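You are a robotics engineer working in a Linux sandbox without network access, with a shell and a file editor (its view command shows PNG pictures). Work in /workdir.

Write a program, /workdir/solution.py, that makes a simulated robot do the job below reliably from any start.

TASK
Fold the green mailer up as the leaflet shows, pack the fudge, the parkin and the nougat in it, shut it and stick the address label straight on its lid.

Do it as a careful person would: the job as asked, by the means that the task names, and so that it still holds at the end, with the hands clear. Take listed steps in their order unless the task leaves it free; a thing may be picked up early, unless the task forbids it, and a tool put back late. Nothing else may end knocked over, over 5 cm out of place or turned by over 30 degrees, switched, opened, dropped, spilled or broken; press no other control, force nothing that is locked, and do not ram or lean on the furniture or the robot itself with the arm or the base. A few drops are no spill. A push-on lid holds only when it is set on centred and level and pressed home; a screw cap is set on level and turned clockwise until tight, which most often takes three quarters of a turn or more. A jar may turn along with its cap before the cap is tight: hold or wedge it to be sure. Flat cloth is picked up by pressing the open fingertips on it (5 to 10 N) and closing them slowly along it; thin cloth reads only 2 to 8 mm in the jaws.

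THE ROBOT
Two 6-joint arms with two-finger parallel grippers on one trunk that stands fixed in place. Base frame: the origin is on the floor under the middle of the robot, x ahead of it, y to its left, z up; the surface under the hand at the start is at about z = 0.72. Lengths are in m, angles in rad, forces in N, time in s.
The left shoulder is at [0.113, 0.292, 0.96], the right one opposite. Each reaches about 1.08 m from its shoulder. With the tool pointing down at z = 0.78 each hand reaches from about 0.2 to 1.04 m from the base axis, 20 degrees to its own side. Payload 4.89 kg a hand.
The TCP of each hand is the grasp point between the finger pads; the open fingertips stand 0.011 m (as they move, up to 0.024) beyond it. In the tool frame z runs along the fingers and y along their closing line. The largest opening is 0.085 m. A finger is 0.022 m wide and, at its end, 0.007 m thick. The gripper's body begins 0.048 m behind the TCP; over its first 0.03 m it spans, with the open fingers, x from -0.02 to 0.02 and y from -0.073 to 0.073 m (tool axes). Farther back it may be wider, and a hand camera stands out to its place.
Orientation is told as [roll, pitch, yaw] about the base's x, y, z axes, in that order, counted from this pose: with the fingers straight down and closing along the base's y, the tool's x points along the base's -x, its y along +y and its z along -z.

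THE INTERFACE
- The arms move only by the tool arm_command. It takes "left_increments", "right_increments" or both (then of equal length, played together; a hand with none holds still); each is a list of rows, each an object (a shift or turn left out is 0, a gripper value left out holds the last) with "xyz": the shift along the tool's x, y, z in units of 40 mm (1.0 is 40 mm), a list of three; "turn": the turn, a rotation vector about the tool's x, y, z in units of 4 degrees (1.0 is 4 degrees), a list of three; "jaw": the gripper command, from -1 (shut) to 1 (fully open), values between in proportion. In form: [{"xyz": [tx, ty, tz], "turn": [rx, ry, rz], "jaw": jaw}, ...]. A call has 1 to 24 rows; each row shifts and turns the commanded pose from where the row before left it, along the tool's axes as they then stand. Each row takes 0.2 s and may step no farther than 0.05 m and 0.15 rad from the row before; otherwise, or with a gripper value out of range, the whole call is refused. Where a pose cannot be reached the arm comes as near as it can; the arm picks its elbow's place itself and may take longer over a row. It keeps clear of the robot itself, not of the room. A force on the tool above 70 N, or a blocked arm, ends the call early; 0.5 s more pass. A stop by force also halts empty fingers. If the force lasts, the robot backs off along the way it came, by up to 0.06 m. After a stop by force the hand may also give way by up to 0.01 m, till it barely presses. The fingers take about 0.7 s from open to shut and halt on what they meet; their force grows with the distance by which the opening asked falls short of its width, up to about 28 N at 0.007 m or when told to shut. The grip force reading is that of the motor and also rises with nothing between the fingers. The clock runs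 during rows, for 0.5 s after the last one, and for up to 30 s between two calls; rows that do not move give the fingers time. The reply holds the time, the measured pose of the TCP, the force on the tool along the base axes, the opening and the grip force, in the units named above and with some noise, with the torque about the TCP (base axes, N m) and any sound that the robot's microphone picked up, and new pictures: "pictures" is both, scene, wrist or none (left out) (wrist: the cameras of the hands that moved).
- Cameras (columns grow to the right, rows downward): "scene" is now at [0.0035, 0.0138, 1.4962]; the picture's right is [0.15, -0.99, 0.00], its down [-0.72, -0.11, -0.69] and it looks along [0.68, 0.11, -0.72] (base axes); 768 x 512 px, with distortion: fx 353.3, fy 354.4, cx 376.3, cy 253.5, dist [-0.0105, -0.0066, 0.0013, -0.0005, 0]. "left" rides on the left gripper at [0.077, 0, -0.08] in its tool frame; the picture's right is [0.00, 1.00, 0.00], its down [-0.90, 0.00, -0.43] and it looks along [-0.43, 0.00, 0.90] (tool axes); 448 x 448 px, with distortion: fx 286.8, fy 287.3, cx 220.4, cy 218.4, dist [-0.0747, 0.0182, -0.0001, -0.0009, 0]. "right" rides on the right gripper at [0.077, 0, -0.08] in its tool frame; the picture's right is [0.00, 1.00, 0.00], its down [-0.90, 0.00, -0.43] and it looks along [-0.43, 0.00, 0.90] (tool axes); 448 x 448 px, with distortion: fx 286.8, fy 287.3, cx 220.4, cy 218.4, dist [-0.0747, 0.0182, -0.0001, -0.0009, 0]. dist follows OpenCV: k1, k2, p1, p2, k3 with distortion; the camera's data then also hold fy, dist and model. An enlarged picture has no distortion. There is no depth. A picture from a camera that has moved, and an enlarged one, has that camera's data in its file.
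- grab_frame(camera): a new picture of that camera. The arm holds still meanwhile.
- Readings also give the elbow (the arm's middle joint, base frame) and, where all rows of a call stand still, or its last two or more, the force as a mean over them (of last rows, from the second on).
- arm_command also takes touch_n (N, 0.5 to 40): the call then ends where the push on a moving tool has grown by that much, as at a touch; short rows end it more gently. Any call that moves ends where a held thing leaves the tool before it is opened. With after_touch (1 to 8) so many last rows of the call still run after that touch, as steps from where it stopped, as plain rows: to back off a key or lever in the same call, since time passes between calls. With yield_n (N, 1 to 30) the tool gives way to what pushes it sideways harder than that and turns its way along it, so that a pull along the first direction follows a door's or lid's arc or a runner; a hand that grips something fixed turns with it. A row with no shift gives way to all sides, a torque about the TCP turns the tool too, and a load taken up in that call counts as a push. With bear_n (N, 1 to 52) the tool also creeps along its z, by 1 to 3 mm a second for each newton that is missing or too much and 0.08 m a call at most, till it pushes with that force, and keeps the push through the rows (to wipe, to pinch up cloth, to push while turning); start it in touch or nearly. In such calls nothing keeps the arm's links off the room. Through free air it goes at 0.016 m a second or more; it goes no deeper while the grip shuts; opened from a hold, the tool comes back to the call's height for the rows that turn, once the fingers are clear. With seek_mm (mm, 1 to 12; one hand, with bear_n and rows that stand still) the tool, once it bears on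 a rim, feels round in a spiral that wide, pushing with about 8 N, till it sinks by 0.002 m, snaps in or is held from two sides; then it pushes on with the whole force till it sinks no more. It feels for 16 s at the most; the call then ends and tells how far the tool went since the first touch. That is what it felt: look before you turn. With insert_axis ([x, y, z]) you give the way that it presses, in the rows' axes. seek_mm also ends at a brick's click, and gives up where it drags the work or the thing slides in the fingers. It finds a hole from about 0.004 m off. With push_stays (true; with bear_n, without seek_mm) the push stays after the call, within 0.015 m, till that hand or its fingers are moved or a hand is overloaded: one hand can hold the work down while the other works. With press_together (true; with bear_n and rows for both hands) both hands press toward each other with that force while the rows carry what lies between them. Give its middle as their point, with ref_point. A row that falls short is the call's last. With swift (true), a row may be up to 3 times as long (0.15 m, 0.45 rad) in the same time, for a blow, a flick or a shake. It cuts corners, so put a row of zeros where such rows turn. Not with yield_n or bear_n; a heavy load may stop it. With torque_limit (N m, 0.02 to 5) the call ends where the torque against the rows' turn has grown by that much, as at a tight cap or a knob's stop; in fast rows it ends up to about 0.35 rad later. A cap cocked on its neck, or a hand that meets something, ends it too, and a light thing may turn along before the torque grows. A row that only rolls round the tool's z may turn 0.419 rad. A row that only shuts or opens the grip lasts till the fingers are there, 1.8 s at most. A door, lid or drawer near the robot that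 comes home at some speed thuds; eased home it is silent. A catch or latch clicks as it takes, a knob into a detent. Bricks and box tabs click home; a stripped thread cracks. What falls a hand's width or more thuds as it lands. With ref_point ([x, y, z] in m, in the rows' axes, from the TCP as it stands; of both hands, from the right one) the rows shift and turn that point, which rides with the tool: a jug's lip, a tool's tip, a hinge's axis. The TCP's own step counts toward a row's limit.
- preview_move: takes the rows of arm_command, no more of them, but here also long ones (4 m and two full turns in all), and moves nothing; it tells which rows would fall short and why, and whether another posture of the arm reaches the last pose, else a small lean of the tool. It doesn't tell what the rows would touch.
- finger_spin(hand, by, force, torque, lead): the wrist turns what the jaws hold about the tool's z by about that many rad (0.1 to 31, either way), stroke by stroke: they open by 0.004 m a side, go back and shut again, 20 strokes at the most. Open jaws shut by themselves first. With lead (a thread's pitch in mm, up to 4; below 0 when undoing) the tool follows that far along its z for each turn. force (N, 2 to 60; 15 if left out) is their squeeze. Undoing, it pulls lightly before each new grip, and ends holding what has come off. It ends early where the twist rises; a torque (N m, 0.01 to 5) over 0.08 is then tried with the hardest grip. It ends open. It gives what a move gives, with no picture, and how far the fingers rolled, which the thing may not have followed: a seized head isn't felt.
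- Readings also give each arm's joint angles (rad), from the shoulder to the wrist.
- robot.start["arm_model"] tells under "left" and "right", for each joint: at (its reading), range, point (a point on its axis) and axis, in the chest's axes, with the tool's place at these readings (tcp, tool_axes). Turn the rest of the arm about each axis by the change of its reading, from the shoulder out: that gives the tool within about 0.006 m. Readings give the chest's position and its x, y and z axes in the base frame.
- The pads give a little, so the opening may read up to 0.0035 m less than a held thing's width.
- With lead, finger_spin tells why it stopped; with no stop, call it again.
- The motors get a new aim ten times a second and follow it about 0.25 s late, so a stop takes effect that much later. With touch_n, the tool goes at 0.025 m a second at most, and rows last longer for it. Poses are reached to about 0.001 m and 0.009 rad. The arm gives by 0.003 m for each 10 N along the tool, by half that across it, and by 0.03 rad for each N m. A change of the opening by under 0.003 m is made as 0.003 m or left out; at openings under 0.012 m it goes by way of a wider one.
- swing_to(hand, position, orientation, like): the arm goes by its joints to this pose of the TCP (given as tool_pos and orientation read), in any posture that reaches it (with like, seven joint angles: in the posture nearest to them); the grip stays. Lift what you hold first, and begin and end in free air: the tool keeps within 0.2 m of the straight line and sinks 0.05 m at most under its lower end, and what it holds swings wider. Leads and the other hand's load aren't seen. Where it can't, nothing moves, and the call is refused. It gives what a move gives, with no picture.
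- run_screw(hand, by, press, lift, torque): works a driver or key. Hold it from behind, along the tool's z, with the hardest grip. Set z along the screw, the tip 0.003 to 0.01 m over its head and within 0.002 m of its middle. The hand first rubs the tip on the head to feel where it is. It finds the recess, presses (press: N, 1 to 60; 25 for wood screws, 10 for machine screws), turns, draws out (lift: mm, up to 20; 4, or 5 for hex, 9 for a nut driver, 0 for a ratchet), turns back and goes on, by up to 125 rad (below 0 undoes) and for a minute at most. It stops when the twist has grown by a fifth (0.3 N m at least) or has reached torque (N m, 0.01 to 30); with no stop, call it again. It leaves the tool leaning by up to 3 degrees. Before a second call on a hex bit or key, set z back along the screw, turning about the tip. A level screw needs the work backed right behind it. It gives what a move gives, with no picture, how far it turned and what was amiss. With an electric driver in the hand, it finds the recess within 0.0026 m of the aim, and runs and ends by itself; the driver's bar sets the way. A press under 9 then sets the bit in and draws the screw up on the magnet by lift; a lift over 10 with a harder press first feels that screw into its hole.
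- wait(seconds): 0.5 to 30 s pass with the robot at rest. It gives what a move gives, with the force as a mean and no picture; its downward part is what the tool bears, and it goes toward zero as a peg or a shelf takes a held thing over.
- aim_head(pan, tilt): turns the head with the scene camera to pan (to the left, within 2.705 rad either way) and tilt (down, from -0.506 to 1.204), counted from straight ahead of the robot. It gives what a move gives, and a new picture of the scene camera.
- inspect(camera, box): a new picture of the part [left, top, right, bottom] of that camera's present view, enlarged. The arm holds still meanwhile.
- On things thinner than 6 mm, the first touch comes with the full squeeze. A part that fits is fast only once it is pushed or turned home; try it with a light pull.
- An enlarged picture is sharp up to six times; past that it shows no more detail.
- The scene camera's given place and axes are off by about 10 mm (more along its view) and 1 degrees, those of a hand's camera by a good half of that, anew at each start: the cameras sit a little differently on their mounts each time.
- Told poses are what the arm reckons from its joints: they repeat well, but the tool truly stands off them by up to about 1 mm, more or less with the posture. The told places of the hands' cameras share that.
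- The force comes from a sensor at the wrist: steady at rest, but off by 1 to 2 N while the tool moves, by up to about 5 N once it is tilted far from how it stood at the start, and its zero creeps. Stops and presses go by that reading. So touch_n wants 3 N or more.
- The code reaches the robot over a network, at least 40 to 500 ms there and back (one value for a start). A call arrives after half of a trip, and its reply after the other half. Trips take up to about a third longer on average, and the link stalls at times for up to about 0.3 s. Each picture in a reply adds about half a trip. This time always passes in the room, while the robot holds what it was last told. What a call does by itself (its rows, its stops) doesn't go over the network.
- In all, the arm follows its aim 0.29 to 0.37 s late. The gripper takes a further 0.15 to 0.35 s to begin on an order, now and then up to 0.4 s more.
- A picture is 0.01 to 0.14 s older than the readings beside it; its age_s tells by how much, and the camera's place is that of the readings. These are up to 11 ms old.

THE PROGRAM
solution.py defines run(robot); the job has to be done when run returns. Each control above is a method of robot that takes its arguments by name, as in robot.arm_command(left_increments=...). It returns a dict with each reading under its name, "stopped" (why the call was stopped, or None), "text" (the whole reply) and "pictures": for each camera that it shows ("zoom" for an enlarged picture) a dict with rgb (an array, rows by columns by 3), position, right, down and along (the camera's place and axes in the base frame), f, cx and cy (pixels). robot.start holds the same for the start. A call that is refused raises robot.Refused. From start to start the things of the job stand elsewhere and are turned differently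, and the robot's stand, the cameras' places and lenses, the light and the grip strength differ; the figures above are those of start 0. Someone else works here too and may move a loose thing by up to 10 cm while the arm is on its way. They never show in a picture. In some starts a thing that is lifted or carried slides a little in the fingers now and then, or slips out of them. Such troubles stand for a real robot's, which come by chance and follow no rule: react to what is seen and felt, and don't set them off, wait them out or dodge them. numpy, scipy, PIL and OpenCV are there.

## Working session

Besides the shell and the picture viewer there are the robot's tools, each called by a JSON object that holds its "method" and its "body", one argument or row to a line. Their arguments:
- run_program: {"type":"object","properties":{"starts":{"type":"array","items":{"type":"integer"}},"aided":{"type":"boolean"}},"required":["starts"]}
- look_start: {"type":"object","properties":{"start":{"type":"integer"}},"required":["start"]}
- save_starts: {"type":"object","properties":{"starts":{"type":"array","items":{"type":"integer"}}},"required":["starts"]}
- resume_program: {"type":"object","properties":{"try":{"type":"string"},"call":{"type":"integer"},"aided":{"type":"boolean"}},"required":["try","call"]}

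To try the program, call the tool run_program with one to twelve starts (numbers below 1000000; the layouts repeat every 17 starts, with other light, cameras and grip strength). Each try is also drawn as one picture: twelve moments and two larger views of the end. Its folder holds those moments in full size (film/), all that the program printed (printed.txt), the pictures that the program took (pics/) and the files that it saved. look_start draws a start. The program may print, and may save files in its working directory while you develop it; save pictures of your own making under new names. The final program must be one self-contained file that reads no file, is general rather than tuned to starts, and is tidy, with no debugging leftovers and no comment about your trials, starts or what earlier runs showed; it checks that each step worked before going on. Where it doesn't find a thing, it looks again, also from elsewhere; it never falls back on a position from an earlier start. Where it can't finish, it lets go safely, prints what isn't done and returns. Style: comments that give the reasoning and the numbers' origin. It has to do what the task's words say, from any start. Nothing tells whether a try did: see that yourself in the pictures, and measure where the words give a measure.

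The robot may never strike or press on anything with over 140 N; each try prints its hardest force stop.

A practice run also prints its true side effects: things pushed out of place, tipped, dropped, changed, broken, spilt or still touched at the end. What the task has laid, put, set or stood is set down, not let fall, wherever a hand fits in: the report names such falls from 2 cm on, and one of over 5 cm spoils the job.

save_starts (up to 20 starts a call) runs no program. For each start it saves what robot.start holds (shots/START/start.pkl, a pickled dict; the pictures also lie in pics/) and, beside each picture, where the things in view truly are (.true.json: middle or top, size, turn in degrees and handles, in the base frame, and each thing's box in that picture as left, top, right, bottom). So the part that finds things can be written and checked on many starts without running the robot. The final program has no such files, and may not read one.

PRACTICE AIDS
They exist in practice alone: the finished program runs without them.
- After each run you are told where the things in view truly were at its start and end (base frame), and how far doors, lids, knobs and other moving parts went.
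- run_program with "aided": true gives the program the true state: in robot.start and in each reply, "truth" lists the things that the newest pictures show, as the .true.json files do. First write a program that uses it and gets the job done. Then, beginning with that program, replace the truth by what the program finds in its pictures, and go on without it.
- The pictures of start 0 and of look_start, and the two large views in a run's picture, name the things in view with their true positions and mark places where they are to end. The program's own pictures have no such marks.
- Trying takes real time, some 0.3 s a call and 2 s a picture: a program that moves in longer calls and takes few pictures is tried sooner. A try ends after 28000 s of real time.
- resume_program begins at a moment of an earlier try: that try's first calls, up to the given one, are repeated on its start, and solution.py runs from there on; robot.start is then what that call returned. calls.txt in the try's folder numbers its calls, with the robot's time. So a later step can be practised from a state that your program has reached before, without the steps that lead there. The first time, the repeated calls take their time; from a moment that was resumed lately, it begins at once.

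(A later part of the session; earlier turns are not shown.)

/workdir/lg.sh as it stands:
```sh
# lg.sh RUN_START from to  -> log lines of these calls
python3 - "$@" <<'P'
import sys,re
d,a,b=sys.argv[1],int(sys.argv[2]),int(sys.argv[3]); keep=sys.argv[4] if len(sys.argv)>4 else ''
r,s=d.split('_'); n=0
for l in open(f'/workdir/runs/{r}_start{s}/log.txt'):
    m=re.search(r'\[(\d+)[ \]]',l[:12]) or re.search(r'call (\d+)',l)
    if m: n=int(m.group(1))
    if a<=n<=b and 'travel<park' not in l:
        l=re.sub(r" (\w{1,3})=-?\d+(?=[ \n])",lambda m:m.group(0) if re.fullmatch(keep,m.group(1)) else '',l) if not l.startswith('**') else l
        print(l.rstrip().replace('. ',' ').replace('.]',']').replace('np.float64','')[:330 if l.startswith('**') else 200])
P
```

```bash
cd /workdir && cat src/lid.py
```

```text
    # -- the lid ------------------------------------------------------------

    def pin_wall(self, hand):
        side = SIDE[hand]
        spot = self.box.at(109 * side, -25, 76)
        self.pin(hand, tip_pose(spot, self.box.yaw + 90 + 90 * side, 0, 18, self.box.yaw + 90 - 90 * side), 18)

    def fold_wing(self, hand):
        arms, side = self.arms, SIDE[hand]

        def pose(angle):
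            lean, swung = (np.interp(angle, (0, 45, 90, 170), knots) for knots in ((55, 55, 45, 40), (-25, 5, 30, 60)))
            return self.against(hand + ' wing', angle, (136 * side, 178), lean, 90 - side * (90 + swung))
        self.pin_wall(OTHER[hand])
        start = pose(0).shifted(self.box.way(0, 16))
        arms.travel({hand: start.shifted(self.box.way(80 * side, 0, 20))}, CLEAR)
        arms.go(hand, start, *map(pose, steps(0, WING_BEND, 8)))
        arms.call('wait', seconds=DWELL)
        arms.go(hand, *map(pose, steps(WING_BEND, 75, 15)), pose(75).shifted(self.box.way(90 * side, -30, 30)))
        arms.let_up(OTHER[hand])

    def crease_tuck(self):
        """Take the tuck from beyond its free edge and bend it toward the front."""
        arms, now = self.arms, self.folds.get('tuck', 0)

        def grip(tuck, opening=0.):
            point = self.box.to_world(placed('tuck', {**self.folds, 'tuck': tuck}, vec(30, 302, 0)))
            lean = self.folds['back'] + self.folds['lid'] + tuck - 90
            return tip_pose(point, self.box.yaw + 180, 0, lean, self.box.yaw - 90).jaws(opening)

        def beyond(pose):
            return pose.shifted(-60 * pose.axes[:, 2])
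        self.pin_wall('left')
        arms.travel({'right': beyond(grip(now, OPEN))}, TABLE + 300)
        arms.go('right', grip(now, OPEN))
        arms.jaws('right', 0)
        arms.go('right', *map(grip, steps(now, TUCK_BEND, 5)))
        arms.call('wait', seconds=5)
        arms.go('right', *map(grip, steps(TUCK_BEND, 50, 5)))
        arms.jaws('right', 50)
        arms.go('right', beyond(arms.aim['right']))
        arms.let_up('left')

    def astride(self, lid, tuck, gap=0.):
        """Open fingers astride the tuck's crease, one tip on the lid, one on the tuck."""
        folds = {**self.folds, 'lid': lid, 'tuck': tuck}
        rear, rear_normal = self.face('lid', folds, 30, 232)
        front, front_normal = self.face('tuck', folds, 30, 301)
        span = rear + gap * rear_normal - front - gap * front_normal
        lean = np.degrees(np.arcsin(span[2] / np.linalg.norm(span)))
        return tip_pose(front + gap * front_normal + span / 2, self.box.yaw + 180, np.linalg.norm(span), lean, self.box.yaw - 90)

    def on_lid(self, lid, lean, opening):
        """The rear fingertip's inner edge on the lid."""
        point, _ = self.face('lid', {**self.folds, 'lid': lid}, 30, 232)
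        across = cos(lean) * self.box.way(0, -1) - sin(lean) * UP
        return tip_pose(point + opening / 2 * across, self.box.yaw + 180, opening, lean, self.box.yaw - 90)

    def shut_lid(self):
        """One finger brings the lid down while the other curls the tuck in, until its edge
        is behind the front wall: at 112 degrees it passes it by 8 mm, and at 114 it would
        meet the wings.  Then the first finger alone presses the lid home."""
        arms = self.arms
        self.pin_wall('left')
        start = self.astride(self.folds['lid'] + 4, self.folds['tuck'], 6)
        arms.travel({'right': start.shifted(-40 * start.axes[:, 2] + 15 * UP)}, TABLE + 300)
        arms.go('right', start)
        for lid, tuck in ((5, 50), (12, 65), (20, 80), (30, 95), (40, 106), (50, 112), (58, 112), (64, 111), (70, 106)):
            if lid > self.folds['lid']:
                arms.insist('right', self.astride(lid, tuck), step=5, swing=3)
        for lid, lean, opening in ((70, 35, 56), (72, 15, 56), (75, -5, 56), (78, -15, 50), (80, -15, 0), (84, -8, 0), (92, 0, 0)):
            arms.insist('right', self.on_lid(lid, lean, opening), step=4, swing=4)
        arms.call('wait', seconds=DWELL)
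        arms.go('right', arms.aim['right'].at_height(CLEAR), step=10)
        arms.let_up('left')

    def reopen_lid(self):
        """Bend a lid that did not stay shut back past upright, with a finger under the
        tuck's corner.  The tuck curls only against a lid that resists from the start."""
        def pose(lid):
            tip = self.box.to_world(placed('tuck', {**self.folds, 'lid': lid}, vec(66, 295, 14)))
            return tip_pose(tip, self.box.yaw + 180, 0, 55, self.box.yaw)
        arms, now = self.arms, self.folds['lid']
        self.pin_wall('left')
        arms.travel({'right': pose(now + 4).shifted(self.box.way(70, 0))}, CLEAR + 40)
        arms.go('right', pose(now + 4), *map(pose, steps(now, LID_BACK, 5)), step=15)
        arms.call('wait', seconds=DWELL)
        arms.go('right', *map(pose, steps(LID_BACK, 25, 10)), pose(25).shifted(self.box.way(90, 0)))
        arms.let_up('left')

    def work_lid(self, step):
        """Do a step, and find the angles of lid and tuck.  From the head, the bent tuck is
        seen edge on, and a lid that stands ajar has the outline of a shut one.  So a hand
        looks from the side, with its camera nearly level."""
        try:
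            step()
        except Overloaded:
            self.withdraw()
        self.park()
        self.arms.travel({'left': tip_pose(self.box.at(-200, 0, 210), self.box.yaw, OPEN, 55, self.box.yaw + 180)}, TABLE + 210)
        covered = coverage(self.eyes.grab('left'))
        states = [{**self.folds, 'lid': lid, 'tuck': tuck} for lid in range(90, -22, -3) for tuck in range(102, -1, -6)]
        self.folds = max(states, key=partial(covered, self.box))
        if self.folds['lid'] > SHUT:
            self.folds['tuck'] = 90     # it is hidden behind the front wall
```

{"method": "resume_program", "body": {
  "try": "055_start19",
  "call": 361,
  "aided": true
}}

```text
start 19: the program ran to its end; ended at 1109 s after 138 calls; force stops 0; side effects: none; picture: runs/065_start19/film.png
truly, at the start (base frame, m): green mailer middle [0.684, 0.034, 0.721], turned 61.0 degrees; fudge middle [0.587, 0.421, 0.728], turned -67.0 degrees; green mailer inside top [0.68, 0.036, 0.723], turned 61.0 degrees; parkin middle [0.748, 0.395, 0.728], turned 92.0 degrees; nougat middle [0.901, 0.27, 0.728], turned 143.0 degrees; address label middle [0.837, -0.301, 0.795], turned -115.0 degrees; green mailer left wall top middle [0.598, -0.124, 0.721], turned to 0.0 degrees (shut 90.0, open 0.0); green mailer left inner wall middle [0.579, -0.159, 0.721], turned to 0.0 degrees (shut 90.0, open 0.0); green mailer left outer wall middle [0.617, -0.089, 0.721], turned to 0.0 degrees (shut 90.0, open 0.0); green mailer left back ear middle [0.535, -0.032, 0.721], turned to 0.0 degrees (shut 90.0, open 0.0); green mailer left front ear middle [0.709, -0.127, 0.721], turned to -0.0 degrees (shut 90.0, open 0.0); green mailer left lid wing middle [0.451, 0.025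, 0.721], turned to 0.0 degrees (shut 90.0, open 0.0); green mailer back wall middle [0.596, 0.082, 0.721], turned to -0.0 degrees (shut 90.0, open 0.0); green mailer right lid wing middle [0.566, 0.234, 0.721], turned to 0.0 degrees (shut 90.0, open 0.0); green mailer front wall middle [0.772, -0.014, 0.721], turned to 0.0 degrees (shut 90.0, open 0.0); green mailer lid middle [0.509, 0.129, 0.721], turned to -0.0 degrees (shut 90.0, open 0.0)
truly, at the end (base frame, m): green mailer middle [0.485, 0.009, 0.721], turned -89.0 degrees; address label middle [0.484, -0.008, 0.794], turned -89.0 degrees
truly, parts that move: green mailer left wall top turns from 90 (shut) to 0 (open) degrees: 0 at the start, 0 to 83 on the way, 83 at the end; green mailer left inner wall turns from 90 (shut) to 0 (open) degrees: 0 at the start, 0 to 96.7 on the way, 96.4 at the end; green mailer left outer wall turns from 90 (shut) to 0 (open) degrees: 0 at the start, 0 to 90.3 on the way, 89.7 at the end; green mailer left back ear turns from 90 (shut) to 0 (open) degrees: 0 at the start, 0 to 0 on the way, 0 at the end; green mailer left front ear turns from 90 (shut) to 0 (open) degrees: -0 at the start, -0 to 89.9 on the way, 89.6 at the end; green mailer left lid wing turns from 90 (shut) to 0 (open) degrees: 0 at the start, 0 to 96.5 on the way, 96.3 at the end; green mailer back wall turns from 90 (shut) to 0 (open) degrees: -0 at the start, -0 to 91.1 on the way, 90.6 at the end; green mailer right lid wing turns from 90 (shut) to 0 (open) degrees: 0 at the start, 0 to 97.7 on the way, 97.5 at the end
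```

```bash
cd /workdir && cat runs/065_start19/printed.txt | head -20; sh lg.sh 065_19 361 600 'l|tf' | cut -c1-170 | head -170
```

```text
===== 14 shutting the lid (call 361, 821s)
## shut attempt 1
[362 825s] travel<onto_mailer<pin |l [-109.2 -24.7 115.9] e=[-0.2 0.4 -0.1] F=[ 0.4 -1.4 0.6] o=0.0 tf=48 box=[ 1 -2 1],0.1,0
** [363] check: ('[484.3   9.7 720 ] -89.1', 'true-found [-2.3 -0.7  1 ] 0.1 tilt 0')
[364 827s] come_down<onto_mailer<pin |l [-109.2 -24.6 85.9] e=[-0.1 0.5 -0.1] F=[ 0.6 -0.7 0.3] o=0.0 tf=48 box=[ 1 -2 1],0.1,0
[365 830s] feel<press<pin STOP |l [-109.2 -24.4 74.1] e=[-0.1 0.7 -0 ] F=[ 0.9 -0.3 0.8] o=0.0 tf=48 box=[ 1 -2 1],0.1,0
[366 831s] press<pin<pin_wall |l [-108.5 -24.6 73.8] e=[0.3 0.5 8.5] F=[-0.1 -4.9 22.7] o=0.0 tf=48 box=[ 1 -2 1],0.1,0
[367 832s] hold_down<press<pin |l [-108.5 -24.6 73.8] e=[0.3 0.5 8.5] F=[ 0.1 -4.8 22.5] o=0.0 tf=48 box=[ 1 -2 1],0.1,0
** [368] check: ('[484.3   9.5 720 ] -89.2', 'true-found [-2.3 -0.5  1 ] 0.2 tilt 0')
[369 837s] travel<shut_lid<work_lid |r [ 29.5 82.4 233.5] e=[-0.6 -0.5 -1.2] F=[ 0.2 -0.3 2.4] o=69.2 tf=48 box=[ 0 -2 1],0.2,0
[370 838s] shut_lid<work_lid<step |r [ 29.5 48.6 198.6] e=[-0.6 0.1 -0.7] F=[-0.1 -0.3 2.1] o=69.2 tf=48 box=[ 0 -2 1],0.2,0
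[371 840s] insist<shut_lid<work_lid |r [ 29.5 41.1 195.3] e=[-0.5 -0 -0.6] F=[ 0.1 -0.5 3 ] o=64.2 l=3 tf=51 box=[ 0 -2 1],0.2,0
[372 842s] insist<shut_lid<work_lid |r [ 29.9 25.1 187.6] e=[-0.1 0.7 0.2] F=[-0.6 0.7 3 ] o=60.4 l=9 tf=64 box=[ 0 -2 1],0.2,0
[373 844s] insist<shut_lid<work_lid |r [ 30 9.1 179.1] e=[0 0.3 0.2] F=[ 0.3 -0.1 3.1] o=58.1 l=17 tf=71 box=[ 0 -2 1],0.2,0
[374 846s] insist<shut_lid<work_lid |r [ 29.9 -8 168 ] e=[-0.2 0.4 0.5] F=[ 0.7 -0.1 2.8] o=57.8 l=27 tf=73 box=[ 0 -2 1],0.2,0
[375 848s] insist<shut_lid<work_lid |r [ 29.7 -23.7 153.4] e=[-0.2 -0.2 -0.1] F=[-1.3 -1.2 2.6] o=58.1 l=38 tf=73 box=[ 0 -2 1],0.2,0
[376 850s] insist<shut_lid<work_lid |r [ 29.8 -36.2 136.9] e=[-0.2 -0.3 -0.1] F=[ 0.2 -1.8 2 ] o=58.1 l=48 tf=74 box=[ 0 -2 1],0.2,0
[377 852s] insist<shut_lid<work_lid |r [ 30.1 -44.3 122.6] e=[ 0.1 -0.6 0.2] F=[ 0.9 -2 1.7] o=58.1 l=56 tf=74 box=[ 0 -2 1],0.2,0
[378 853s] insist<shut_lid<work_lid |r [ 30.1 -48.6 110.8] e=[ 0.1 -0.4 0.1] F=[-0.5 -2.1 1.5] o=58.1 l=62 tf=74 box=[ 0 -2 1],0.2,0
[379 855s] insist<shut_lid<work_lid |r [ 30.2 -51.9 98.4] e=[ 0.2 -0.6 -0.4] F=[-0.4 -1.4 0.8] o=58.1 l=68 tf=74 box=[ 0 -2 1],0.2,0
[380 856s] insist<shut_lid<work_lid |r [ 30.4 -47.9 91 ] e=[ 0.4 -1 -1.5] F=[-0.2 -3.9 0.7] o=55.5 l=73 tf=87 box=[ 0 -2 1],0.2,0
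[381 858s] insist<shut_lid<work_lid |r [ 30.5 -52.7 97.6] e=[ 0.5 -0.6 -0.7] F=[-0.7 -1.4 0.5] o=55.5 l=71 tf=66 box=[ 0 -2 1],0.2,0
[382 860s] insist<shut_lid<work_lid |r [ 30.1 -54.7 102.6] e=[ 0.1 -0.2 -0.5] F=[-0.3 0.7 0.8] o=55.1 l=73 tf=49 box=[ 0 -2 1],0.2,0
[383 862s] insist<shut_lid<work_lid |r [ 30.1 -52.4 102 ] e=[-0 -0.4 -0.7] F=[-0.8 -0.5 1.9] o=50.5 l=77 tf=49 box=[ 0 -2 1],0.2,0
[384 864s] insist<shut_lid<work_lid |r [ 30 -28.6 92 ] e=[-0.1 -0.1 -0.9] F=[-0.2 -1.7 1.8] o=0.0 l=79 tf=49 box=[ 0 -2 1],0.2,0
[385 866s] insist<shut_lid<work_lid |r [ 30.2 -30 85.1] e=[ 0.2 -0.4 -1.2] F=[-1.3 -0.7 1.9] o=0.0 l=83 tf=49 box=[ 0 -2 1],0.2,0
[386 867s] insist<shut_lid<work_lid |r [ 30.4 -29.8 78.1] e=[0.3 0.4 5 ] F=[ 1 -1.6 13.7] o=0.0 l=87 tf=40 box=[ 0 -2 1],0.2,0
[388 878s] shut_lid<work_lid<step |r [ 30.3 -30.4 139.1] e=[ 0.2 -0.1 -0.9] F=[ 0.1 -0.9 -0.4] o=0.0 l=56 tf=39 box=[ 0 -2 1],0.2,0
[389 880s] insist<let_up<shut_lid |l [-109.8 -25.2 93.1] e=[-0.4 -0.1 -0.4] F=[ 1.1 -0.4 -0.1] o=0.0 l=56 tf=39 box=[ 0 -2 1],0.2,0
[391 888s] travel<work_lid<step |l [-199.8 -0 210.1] e=[ 0.2 -0.1 0.1] F=[ 0.2 -2.5 -0.4] o=85.1 l=56 tf=39 box=[ 0 -2 1],0.2,0
** [392] work_lid: (('[484.3   9.5 720 ] -89.2', 'true-found [-2.3 -0.5  1 ] 0.2 tilt 0'), {'f': 90, 'b': 90, 'l': 57, 'lfe': 90, 'lbe': 90, 'rfe': 90, 'rbe': 90, 'ro': 9
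** [394] see: (np.float32(0.74), (('[483.7   9.3 720 ] -89.3', 'true-found [-1.7 -0.3  1 ] 0.3 tilt 0'), {'f': 90, 'b': 90, 'l': 57, 'lfe': 90, 'lbe': 90, 'rfe': 90, 'rbe
[395 897s] travel<onto_mailer<pin |l [-108.5 -25.1 116.4] e=[ 0.5 -0 0.4] F=[-0 -1.2 0.6] o=0.0 l=56 tf=39 box=[ 0 -2 1],0.3,0
** [396] check: ('[483.6   9.5 720 ] -89.2', 'true-found [-1.6 -0.5  1 ] 0.2 tilt 0')
[397 900s] come_down<onto_mailer<pin |l [-108.6 -24.3 86.6] e=[0.3 0.6 0.6] F=[ 0.8 -1.5 0.4] o=0.0 l=56 tf=39 box=[ 0 -2 1],0.2,0
[398 902s] feel<press<pin STOP |l [-108.8 -24.6 74.1] e=[ 0.1 0.3 -0 ] F=[ 0.9 -1 1.1] o=0.0 l=56 tf=39 box=[ 0 -2 1],0.2,0
[399 903s] press<pin<pin_wall |l [-108 -24.5 73.7] e=[0.6 0.3 8.5] F=[ 0 -4.7 22.4] o=0.0 l=56 tf=39 box=[ 0 -2 1],0.2,0
[400 904s] hold_down<press<pin |l [-108 -24.5 73.7] e=[0.5 0.3 8.5] F=[-0.1 -4.8 22.4] o=0.0 l=56 tf=39 box=[ 0 -2 1],0.2,0
** [401] check: ('[483.6   9.3 720 ] -89.2', 'true-found [-1.6 -0.3  1 ] 0.2 tilt 0')
[402 909s] travel<reopen_lid<work_lid |r [135.9 -75.7 118.6] e=[-0.1 -0.3 0.6] F=[-0.3 -0.4 1.3] o=0.0 l=56 tf=39 box=[ 0 -2 1],0.2,0
[403 915s] reopen_lid<work_lid<step |r [ 66 110.7 213.3] e=[-0.1 -0.1 -0.2] F=[-0.5 -1.5 1.1] o=0.0 l=-29 tf=34 box=[ 0 -2 1],0.2,0
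[405 926s] reopen_lid<work_lid<step |r [156 -23.9 192 ] e=[-0 -0.9 0 ] F=[-1.2 -1.5 0.5] o=0.0 l=-5 box=[ 0 -1 1],0.2,0
[406 928s] insist<let_up<reopen_lid |l [-108.9 -24.3 94 ] e=[0.1 0.4 0.3] F=[ 1.1 -0.5 0.1] o=0.0 l=-5 tf=39 box=[ 0 -1 1],0.2,0
[408 936s] travel<work_lid<step |l [-199 0.6 209.5] e=[ 1.1 0.7 -0.4] F=[-0 -3.3 0.1] o=85.1 l=-5 tf=39 box=[ 0 -1 1],0.2,0
** [409] work_lid: (('[483.6   9.3 720 ] -89.2', 'true-found [-0.6 -0.3  1 ] 0.2 tilt 0'), {'f': 90, 'b': 90, 'l': -6, 'lfe': 90, 'lbe': 90, 'rfe': 90, 'rbe': 90, 'ro': 9
## shut attempt 2
[410 939s] travel<onto_mailer<pin |l [-108.7 -25.2 115.8] e=[ 0.3 -0.1 -0.2] F=[ 0.5 -0.7 0.4] o=0.0 l=-5 tf=39 box=[ 0 -1 1],0.2,0
** [411] check: ('[485.7   9.5 720 ] -89.2', 'true-found [-2.7 -0.5  1 ] 0.2 tilt 0')
[412 942s] come_down<onto_mailer<pin |l [-108.7 -27 85.7] e=[ 0.3 0.1 -0.3] F=[ 0.6 -1.1 0.3] o=0.0 l=-5 tf=39 box=[ 0 -3 1],0.2,0
[413 944s] feel<press<pin STOP |l [-108.5 -27.5 74.6] e=[ 0.4 -0.4 -0 ] F=[ 0.3 -0.4 0.6] o=0.0 l=-5 tf=39 box=[ 0 -3 1],0.2,0
[414 945s] press<pin<pin_wall |l [-107.6 -27.4 73.5] e=[ 1 -0.3 7.8] F=[ 0.2 -5.5 22.5] o=0.0 l=-5 tf=39 box=[ 0 -3 1],0.2,0
[415 946s] hold_down<press<pin |l [-107.6 -27.4 73.5] e=[ 1 -0.3 7.8] F=[ 0.1 -5.4 22.4] o=0.0 l=-5 tf=39 box=[ 0 -3 1],0.2,0
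** [416] check: ('[485.6   9.3 720 ] -89.1', 'true-found [-2.6 -0.3  1 ] 0.1 tilt 0')
   [417]> right hand out of reach, approached as far as the arm can: row 16 (row 16: joint 3 at its end (1 is at the shoulder); short by 0.021 m and 0.07 rad)
[417 951s] travel<shut_lid<work_lid STOP |r [ 48.3 92.3 233.4] e=[0 0 0] F=[ 0.2 -0.8 2.5] o=69.9 l=-5 tf=39 box=[ 0 -3 1],0.1,0
[418 953s] shut_lid<work_lid<step |r [ 29.7 62.7 201.6] e=[-0.3 -0.8 0.3] F=[ 0.1 -0.3 3.1] o=69.9 l=-4 tf=39 box=[ 0 -3 1],0.1,0
[419 955s] insist<shut_lid<work_lid |r [ 30.4 40.4 195.6] e=[ 0.4 -0.7 -0.1] F=[-0.4 0.3 2.6] o=63.8 l=6 tf=44 box=[ 0 -3 1],0.1,0
[420 957s] insist<shut_lid<work_lid |r [ 30.3 24.1 187.7] e=[ 0.3 -0.4 0.3] F=[ 0.3 -0.5 1.9] o=60.4 l=15 tf=50 box=[ 0 -3 1],0.1,0
[421 959s] insist<shut_lid<work_lid |r [ 30 9.1 176.9] e=[-0 -0 1.3] F=[ 0.8 -1.2 2.9] o=55.5 l=26 tf=62 box=[ 0 -3 1],0.1,0
[422 961s] insist<shut_lid<work_lid |r [ 30.2 -6.2 162.1] e=[ 0.2 -0.6 2.2] F=[ 0.5 -4 4.4] o=50.5 l=37 tf=83 box=[ 0 -3 1],0.1,0
[423 963s] insist<shut_lid<work_lid |r [ 30.2 -17.7 145.6] e=[ 0.3 -1.1 1.8] F=[-0.5 -5.1 3.6] o=45.2 l=49 tf=99 box=[ 0 -3 1],0.1,0
[424 965s] insist<shut_lid<work_lid |r [ 30.2 -27.5 129.1] e=[ 0.2 -1.9 1.4] F=[ 0.1 -4.6 3.1] o=42.2 l=60 tf=108 box=[ 0 -3 1],0.1,0
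[425 967s] insist<shut_lid<work_lid |r [ 30.2 -33.8 116.1] e=[ 0.4 -1.8 1.5] F=[-0.2 -4.4 1.7] o=41.4 l=67 tf=105 box=[ 0 -2 1],0.1,0
[426 969s] insist<shut_lid<work_lid |r [ 30.3 -38 105.6] e=[ 0.3 -1.9 1.3] F=[ 0.8 -5.3 1.6] o=42.2 l=72 tf=104 box=[ 0 -1 1],0.1,0
[427 970s] insist<shut_lid<work_lid |r [ 30.7 -41.6 95.1] e=[ 0.8 -1.2 1.2] F=[-1.6 -2.9 0.9] o=45.2 l=77 tf=99 box=[ 0 -1 1],0.1,0
[428 972s] insist<shut_lid<work_lid |r [ 30 -47.5 93.1] e=[-0.1 -0.6 0.4] F=[-0.6 -0.4 -0.5] o=55.9 l=77 tf=99 box=[ 0 -1 1],0.1,0
[429 974s] insist<shut_lid<work_lid |r [ 30.2 -52.2 98.2] e=[ 0.3 -0.1 -0.2] F=[-0.7 -1.2 -0.7] o=55.9 l=77 tf=100 box=[ 0 -1 1],0.1,0
[430 976s] insist<shut_lid<work_lid |r [ 30.3 -54.7 102.8] e=[ 0.3 -0.2 -0.5] F=[-0.3 -1.5 -0.6] o=55.9 l=77 tf=100 box=[ 0 -1 1],0.1,0
[431 977s] insist<shut_lid<work_lid |r [ 30 -51.9 104 ] e=[-0 0 1.4] F=[-1.1 -1.2 1.6] o=50.2 l=77 tf=99 box=[ 0 -1 1],0.1,0
[432 980s] insist<shut_lid<work_lid |r [ 29.8 -28.3 92.9] e=[-0.2 0.1 0 ] F=[ 0.2 -1.5 0.4] o=0.0 l=79 tf=99 box=[ 0 -1 1],0.1,0
[433 981s] insist<shut_lid<work_lid |r [ 30 -29.6 87 ] e=[0 0.1 0.7] F=[-0.4 -0.6 1.8] o=0.0 l=82 tf=96 box=[ 0 -1 1],0.1,0
[434 982s] insist<shut_lid<work_lid |r [ 30 -30.8 74.3] e=[ 0 -0.4 1.2] F=[-1.4 -0.1 2.4] o=0.0 l=90 tf=90 box=[ 0 -1 1],0.1,0
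[436 994s] shut_lid<work_lid<step |r [ 30.5 -31 140.1] e=[ 0.5 -0.6 0.1] F=[ 0.3 -1 -0.2] o=0.0 l=90 tf=89 box=[ 0 -1 1],0.1,0
[437 995s] insist<let_up<shut_lid |l [-108.8 -27.9 93.5] e=[ 0.2 -0.9 -0.2] F=[ 0.5 -0.8 -0.3] o=0.0 l=90 tf=89 box=[ 0 -1 1],0.1,0
[439 1003s] travel<work_lid<step |l [-199.8 0.5 210.2] e=[0.2 0.5 0.3] F=[-0 -2.6 -0.1] o=84.7 l=90 tf=89 box=[ 0 -1 1],0.1,0
** [440] work_lid: (('[485.6   9.3 720 ] -89.1', 'true-found [-0.6 -0.3  1 ] 0.1 tilt 0'), {'f': 90, 'b': 90, 'l': 90, 'lfe': 90, 'lbe': 90, 'rfe': 90, 'rbe': 90, 'ro': 9
** [442] see: (np.float32(0.82), (('[486.5   9.3 720 ] -88.6', 'true-found [-1.5 -0.3  1 ] -0.4 tilt 0'), {'f': 90, 'b': 90, 'l': 90, 'lfe': 90, 'lbe': 90, 'rfe': 90, 'rb
===== 15 the label (call 443, 1010s)
** [445] find_label: ('scene', ('[ 839.7 -299.2  795 ] -114.6', 'true-found [-2.7 -1.8  0 ] -0.4 tilt 0'))
[446 1014s] travel<peel_label<stick_label |r [326.7 251.2 190 ] e=[-0 0.1 1 ] F=[-1 0.1 0.3] o=84.7 l=90
** [447] find_label: ('right', ('[ 835.2 -300.2  795 ] -114.3', 'true-found [ 1.8 -0.8  0 ] -0.7 tilt 0'))
[448 1016s] peel_label<stick_label |r [334.5 267 106.1] e=[-0.4 0.6 0.1] F=[-1.4 -0.7 0.4] o=50.2 l=90
[449 1019s] come_down<peel_label<stick_label |r [346.1 297.7 85 ] e=[ 0.5 -0.9 0.3] F=[-1.3 -0.2 0.2] o=50.2 l=90
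[450 1021s] jaws<peel_label<stick_label |r [346.1 300.3 84 ] e=[-0.4 -1 1 ] F=[-3.5 -0.5 1.6] o=0.4 l=90
[451 1023s] insist<peel_label<stick_label |r [343.5 301.2 89.6] e=[-0.5 -1 2.2] F=[-2.5 -1.4 3.5] o=0.4 l=90
[452 1026s] insist<peel_label<stick_label |r [343.7 301.5 93.5] e=[-0.4 -0.6 0.1] F=[-2.1 0.1 -0.7] o=0.4 l=90
[453 1027s] insist<peel_label<stick_label |r [346.5 300.3 112.9] e=[-0.1 -0.9 0 ] F=[-1 -0.4 -0.8] o=0.4 l=90
[454 1029s] insist<peel_label<stick_label |r [346.4 300.4 163.8] e=[-0.2 -0.8 0.9] F=[-0.6 -0.6 -0.3] o=0.4
** [454] peel_label: 180
[455 1034s] insist<lay_label<stick_label |r [ 55.3 -29.4 162.8] e=[ 1.3 -1.4 -0.1] F=[-0.6 0.1 -0.4] o=0.4 l=90 tf=89
[456 1038s] insist<lay_label<stick_label |r [ 54 -28.5 102.3] e=[-0 -0.5 -0.7] F=[-1.5 -0.2 0.3] o=0.4 l=90 tf=89
** [457] hanging_label: (array([-1.9,  6.1,  0 ]), (-6.8))
[458 1040s] insist<lay_label<stick_label |r [ 60 -29.7 102.8] e=[ 0.4 -0.3 -0.2] F=[-1.6 0.1 0.1] o=0.4 l=90 tf=89 box=[ 0 -2 1],-0.4,0
** [459] hanging_label: (array([ 0.4, -0.3,  0 ]), (-0.2))
[460 1042s] insist<lay_label<stick_label |r [ 59.8 -29.4 83.2] e=[ 0.2 -0.1 0.1] F=[-0.9 0.6 1.4] o=0.4 l=90 tf=89 box=[ 0 -2 1],-0.4,0
[461 1046s] travel<lay_label<stick_label |l [ 10.8 17.6 101 ] e=[ 0.7 -0.4 0.9] F=[-0 -1.4 0.7] o=0.0 l=90 tf=89 box=[ 0 -2 1],-0.4,0
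[462 1047s] lay_label<stick_label |l [10.7 17.7 85.6] e=[ 0.6 -0.3 0.5] F=[ 0.7 -1.2 0.4] o=0.0 l=90 tf=89 box=[ 0 -2 1],-0.4,0
[463 1049s] feel<press<lay_label STOP |l [10.5 17.7 79.1] e=[ 0.4 -0.3 -0 ] F=[ 0.4 -1.2 0.7] o=0.0 l=91 tf=89 box=[ 0 -2 1],-0.4,0
[464 1050s] press<lay_label<stick_label |l [10.6 17.8 78.8] e=[ 0.5 -0.2 2.6] F=[ 0.4 -2.2 6.5] o=0.0 l=91 tf=88 box=[ 0 -2 1],-0.4,0
[465 1051s] hold_down<press<lay_label |l [10.6 17.8 78.8] e=[ 0.5 -0.2 2.6] F=[ 0.5 -2.6 6.9] o=0.0 l=91 tf=88 box=[ 0 -2 1],-0.4,0
[466 1053s] jaws<lay_label<stick_label |r [ 59.9 -29.3 83.6] e=[0.1 0.1 1.4] F=[-1.6 -0.2 0.9] o=11.8 l=91 tf=88 box=[ 0 -2 1],-0.4,0
[467 1056s] insist<lay_label<stick_label |r [ 63.7 -63.5 104.9] e=[ 0.1 -0.6 0.8] F=[-0.8 0 -0.5] o=12.2 l=91 tf=88 box=[ 0 -2 1],-0.4,0
[468 1057s] insist<let_up<lay_label |l [10.3 17.7 98.8] e=[ 0.2 -0.3 0 ] F=[ 1 -0.8 -0.1] o=0.0 l=91 tf=88 box=[ 0 -2 1],-0.4,0
[470 1064s] lay_label<stick_label |l [-14.7 30.7 82.2] e=[ 0.3 -0.2 1.2] F=[0 0 0.6] o=0.0 l=91 tf=88 box=[ 0 -2 1],-0.4,0
[471 1066s] feel<lay_label<stick_label STOP |l [-14.7 30.9 75.9] e=[ 0.3 -0 -0 ] F=[0.6 0.4 1.7] o=0.0 l=91 tf=88 box=[ 0 -2 1],-0.4,0
[472 1067s] lay_label<stick_label |l [-14.5 30.4 83 ] e=[ 0.5 -0.5 -0 ] F=[0.7 0.3 0.3] o=0.0 l=91 tf=88 box=[ 0 -2 1],-0.4,0
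[473 1069s] lay_label<stick_label |l [-14.8 -0.3 81 ] e=[ 0.3 -0.3 -0 ] F=[0.2 0.1 0.8] o=0.0 l=91 tf=88 box=[ 0 -2 1],-0.4,0
[474 1071s] feel<lay_label<stick_label STOP |l [-14.9 -0.1 74.8] e=[ 0.2 -0 -0 ] F=[0.8 0.3 1.7] o=0.0 l=92 tf=88 box=[ 0 -2 1],-0.4,0
[475 1072s] lay_label<stick_label |l [-14.9 -0.4 83.2] e=[ 0.2 -0.3 0.2] F=[ 0.2 -0 0.5] o=0.0 l=92 tf=88 box=[ 0 -2 1],-0.4,0
[476 1073s] lay_label<stick_label |l [-14.4 -30.9 81.1] e=[0.6 0.1 0.1] F=[0.1 0.3 0.2] o=0.0 l=92 tf=88 box=[ 0 -2 1],-0.4,0
[477 1075s] feel<lay_label<stick_label STOP |l [-14.6 -31 73.5] e=[ 0.4 0 -0 ] F=[0.2 0.3 1.8] o=0.0 l=92 tf=88 box=[ 0 -2 1],-0.4,0
[478 1076s] lay_label<stick_label |l [-14.7 -31.1 83 ] e=[ 0.3 -0.1 -0 ] F=[ 0.2 -0.3 0.4] o=0.0 l=92 tf=88 box=[ 0 -2 1],-0.4,0
[479 1078s] lay_label<stick_label |l [18.4 31.3 81.2] e=[0.5 0.3 0.2] F=[-0 -0.3 0.9] o=0.0 l=92 tf=88 box=[ 0 -2 1],-0.4,0
[480 1079s] feel<lay_label<stick_label STOP |l [18.1 30.7 76.1] e=[ 0.1 -0.2 -0 ] F=[1.1 0.2 2 ] o=0.0 l=92 tf=88 box=[ 0 -2 1],-0.4,0
[481 1081s] lay_label<stick_label |l [18 30.7 82.4] e=[ 0 -0.2 -0.6] F=[0.3 0.3 0.4] o=0.0 l=92 tf=88 box=[ 0 -2 1],-0.4,0
[482 1082s] lay_label<stick_label |l [18.5 -0.4 81 ] e=[ 0.5 -0.4 -0 ] F=[0.3 0.5 1 ] o=0.0 l=92 tf=88 box=[ 0 -2 1],-0.4,0
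[483 1084s] feel<lay_label<stick_label STOP |l [18.4 -0.4 74.6] e=[ 0.4 -0.4 -0 ] F=[0.1 0.6 1.2] o=0.0 l=92 tf=88 box=[ 0 -2 1],-0.4,0
[484 1085s] lay_label<stick_label |l [18.4 -0.5 83.2] e=[ 0.5 -0.5 0.2] F=[-0.2 0.4 0.1] o=0.0 l=92 tf=88 box=[ 0 -2 1],-0.4,0
[485 1086s] lay_label<stick_label |l [ 18.4 -31 81.2] e=[0.4 0 0.2] F=[0.5 0.6 0.6] o=0.0 l=92 tf=88 box=[ 0 -2 1],-0.4,0
[486 1088s] feel<lay_label<stick_label STOP |l [ 18.2 -30.8 73.8] e=[ 0.2 0.2 -0 ] F=[0.6 0.5 2.2] o=0.0 l=92 tf=88 box=[ 0 -2 1],-0.4,0
[487 1089s] lay_label<stick_label |l [ 18.3 -31.1 82.8] e=[ 0.3 -0.1 -0.2] F=[ 0.2 -0.2 0.2] o=0.0 l=92 tf=88 box=[ 0 -2 1],-0.4,0
[488 1091s] lay_label<stick_label |l [51.4 31.2 80.8] e=[ 0.5 0.2 -0.2] F=[ 0.2 -0.5 0.8] o=0.0 l=92 tf=88 box=[ 0 -2 1],-0.4,0
[489 1092s] feel<lay_label<stick_label STOP |l [51.5 30.5 76.3] e=[ 0.5 -0.5 -0 ] F=[ 0.5 -0.4 0.8] o=0.0 l=92 tf=88 box=[ 0 -2 1],-0.4,0
[490 1094s] lay_label<stick_label |l [51.8 30.9 83.7] e=[ 0.9 -0.1 0.7] F=[ 0.4 -0.2 0.8] o=0.0 l=92 tf=88 box=[ 0 -2 1],-0.4,0
[491 1095s] lay_label<stick_label |l [51.4 -0.3 81 ] e=[ 0.4 -0.3 -0 ] F=[0.6 0.2 0.8] o=0.0 l=92 tf=88 box=[ 0 -2 1],-0.4,0
[492 1097s] feel<lay_label<stick_label STOP |l [51.3 -0.2 74.9] e=[ 0.3 -0.2 -0 ] F=[0.9 0.2 1.8] o=0.0 l=92 tf=88 box=[ 0 -2 1],-0.4,0
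[493 1098s] lay_label<stick_label |l [51.4 -0.3 82.5] e=[ 0.4 -0.3 -0.5] F=[ 0.5 -0.2 -0.3] o=0.0 l=92 tf=88 box=[ 0 -2 1],-0.4,0
[494 1099s] lay_label<stick_label |l [ 50.8 -31.4 81.2] e=[-0.2 -0.4 0.2] F=[0.8 0.8 0.6] o=0.0 l=92 tf=88 box=[ 0 -2 1],-0.4,0
[495 1101s] feel<lay_label<stick_label STOP |l [ 50.8 -31.5 73.6] e=[-0.2 -0.5 -0 ] F=[-0 -0.1 1.5] o=0.0 l=92 tf=88 box=[ 0 -2 1],-0.4,0
[496 1102s] lay_label<stick_label |l [ 51.2 -31.5 83 ] e=[ 0.2 -0.5 -0 ] F=[0.3 0.5 0.3] o=0.0 l=92 tf=88 box=[ 0 -2 1],-0.4,0
** [498] see: (np.float32(0.86), (('[486.4   9.1 720 ] -88.5', 'true-found [-1.4 -0.1  1 ] -0.5 tilt 0'), {'f': 90, 'b': 90, 'l': 90, 'lfe': 90, 'lbe': 90, 'rfe': 90, 'rb
** [498] find_label: ('scene', ('[485.7  -7.8 795 ] -88.6', 'true-found [-1.7 -0.2 -1 ] -0.4 tilt 2'))
===== DONE 499 1108.5
```

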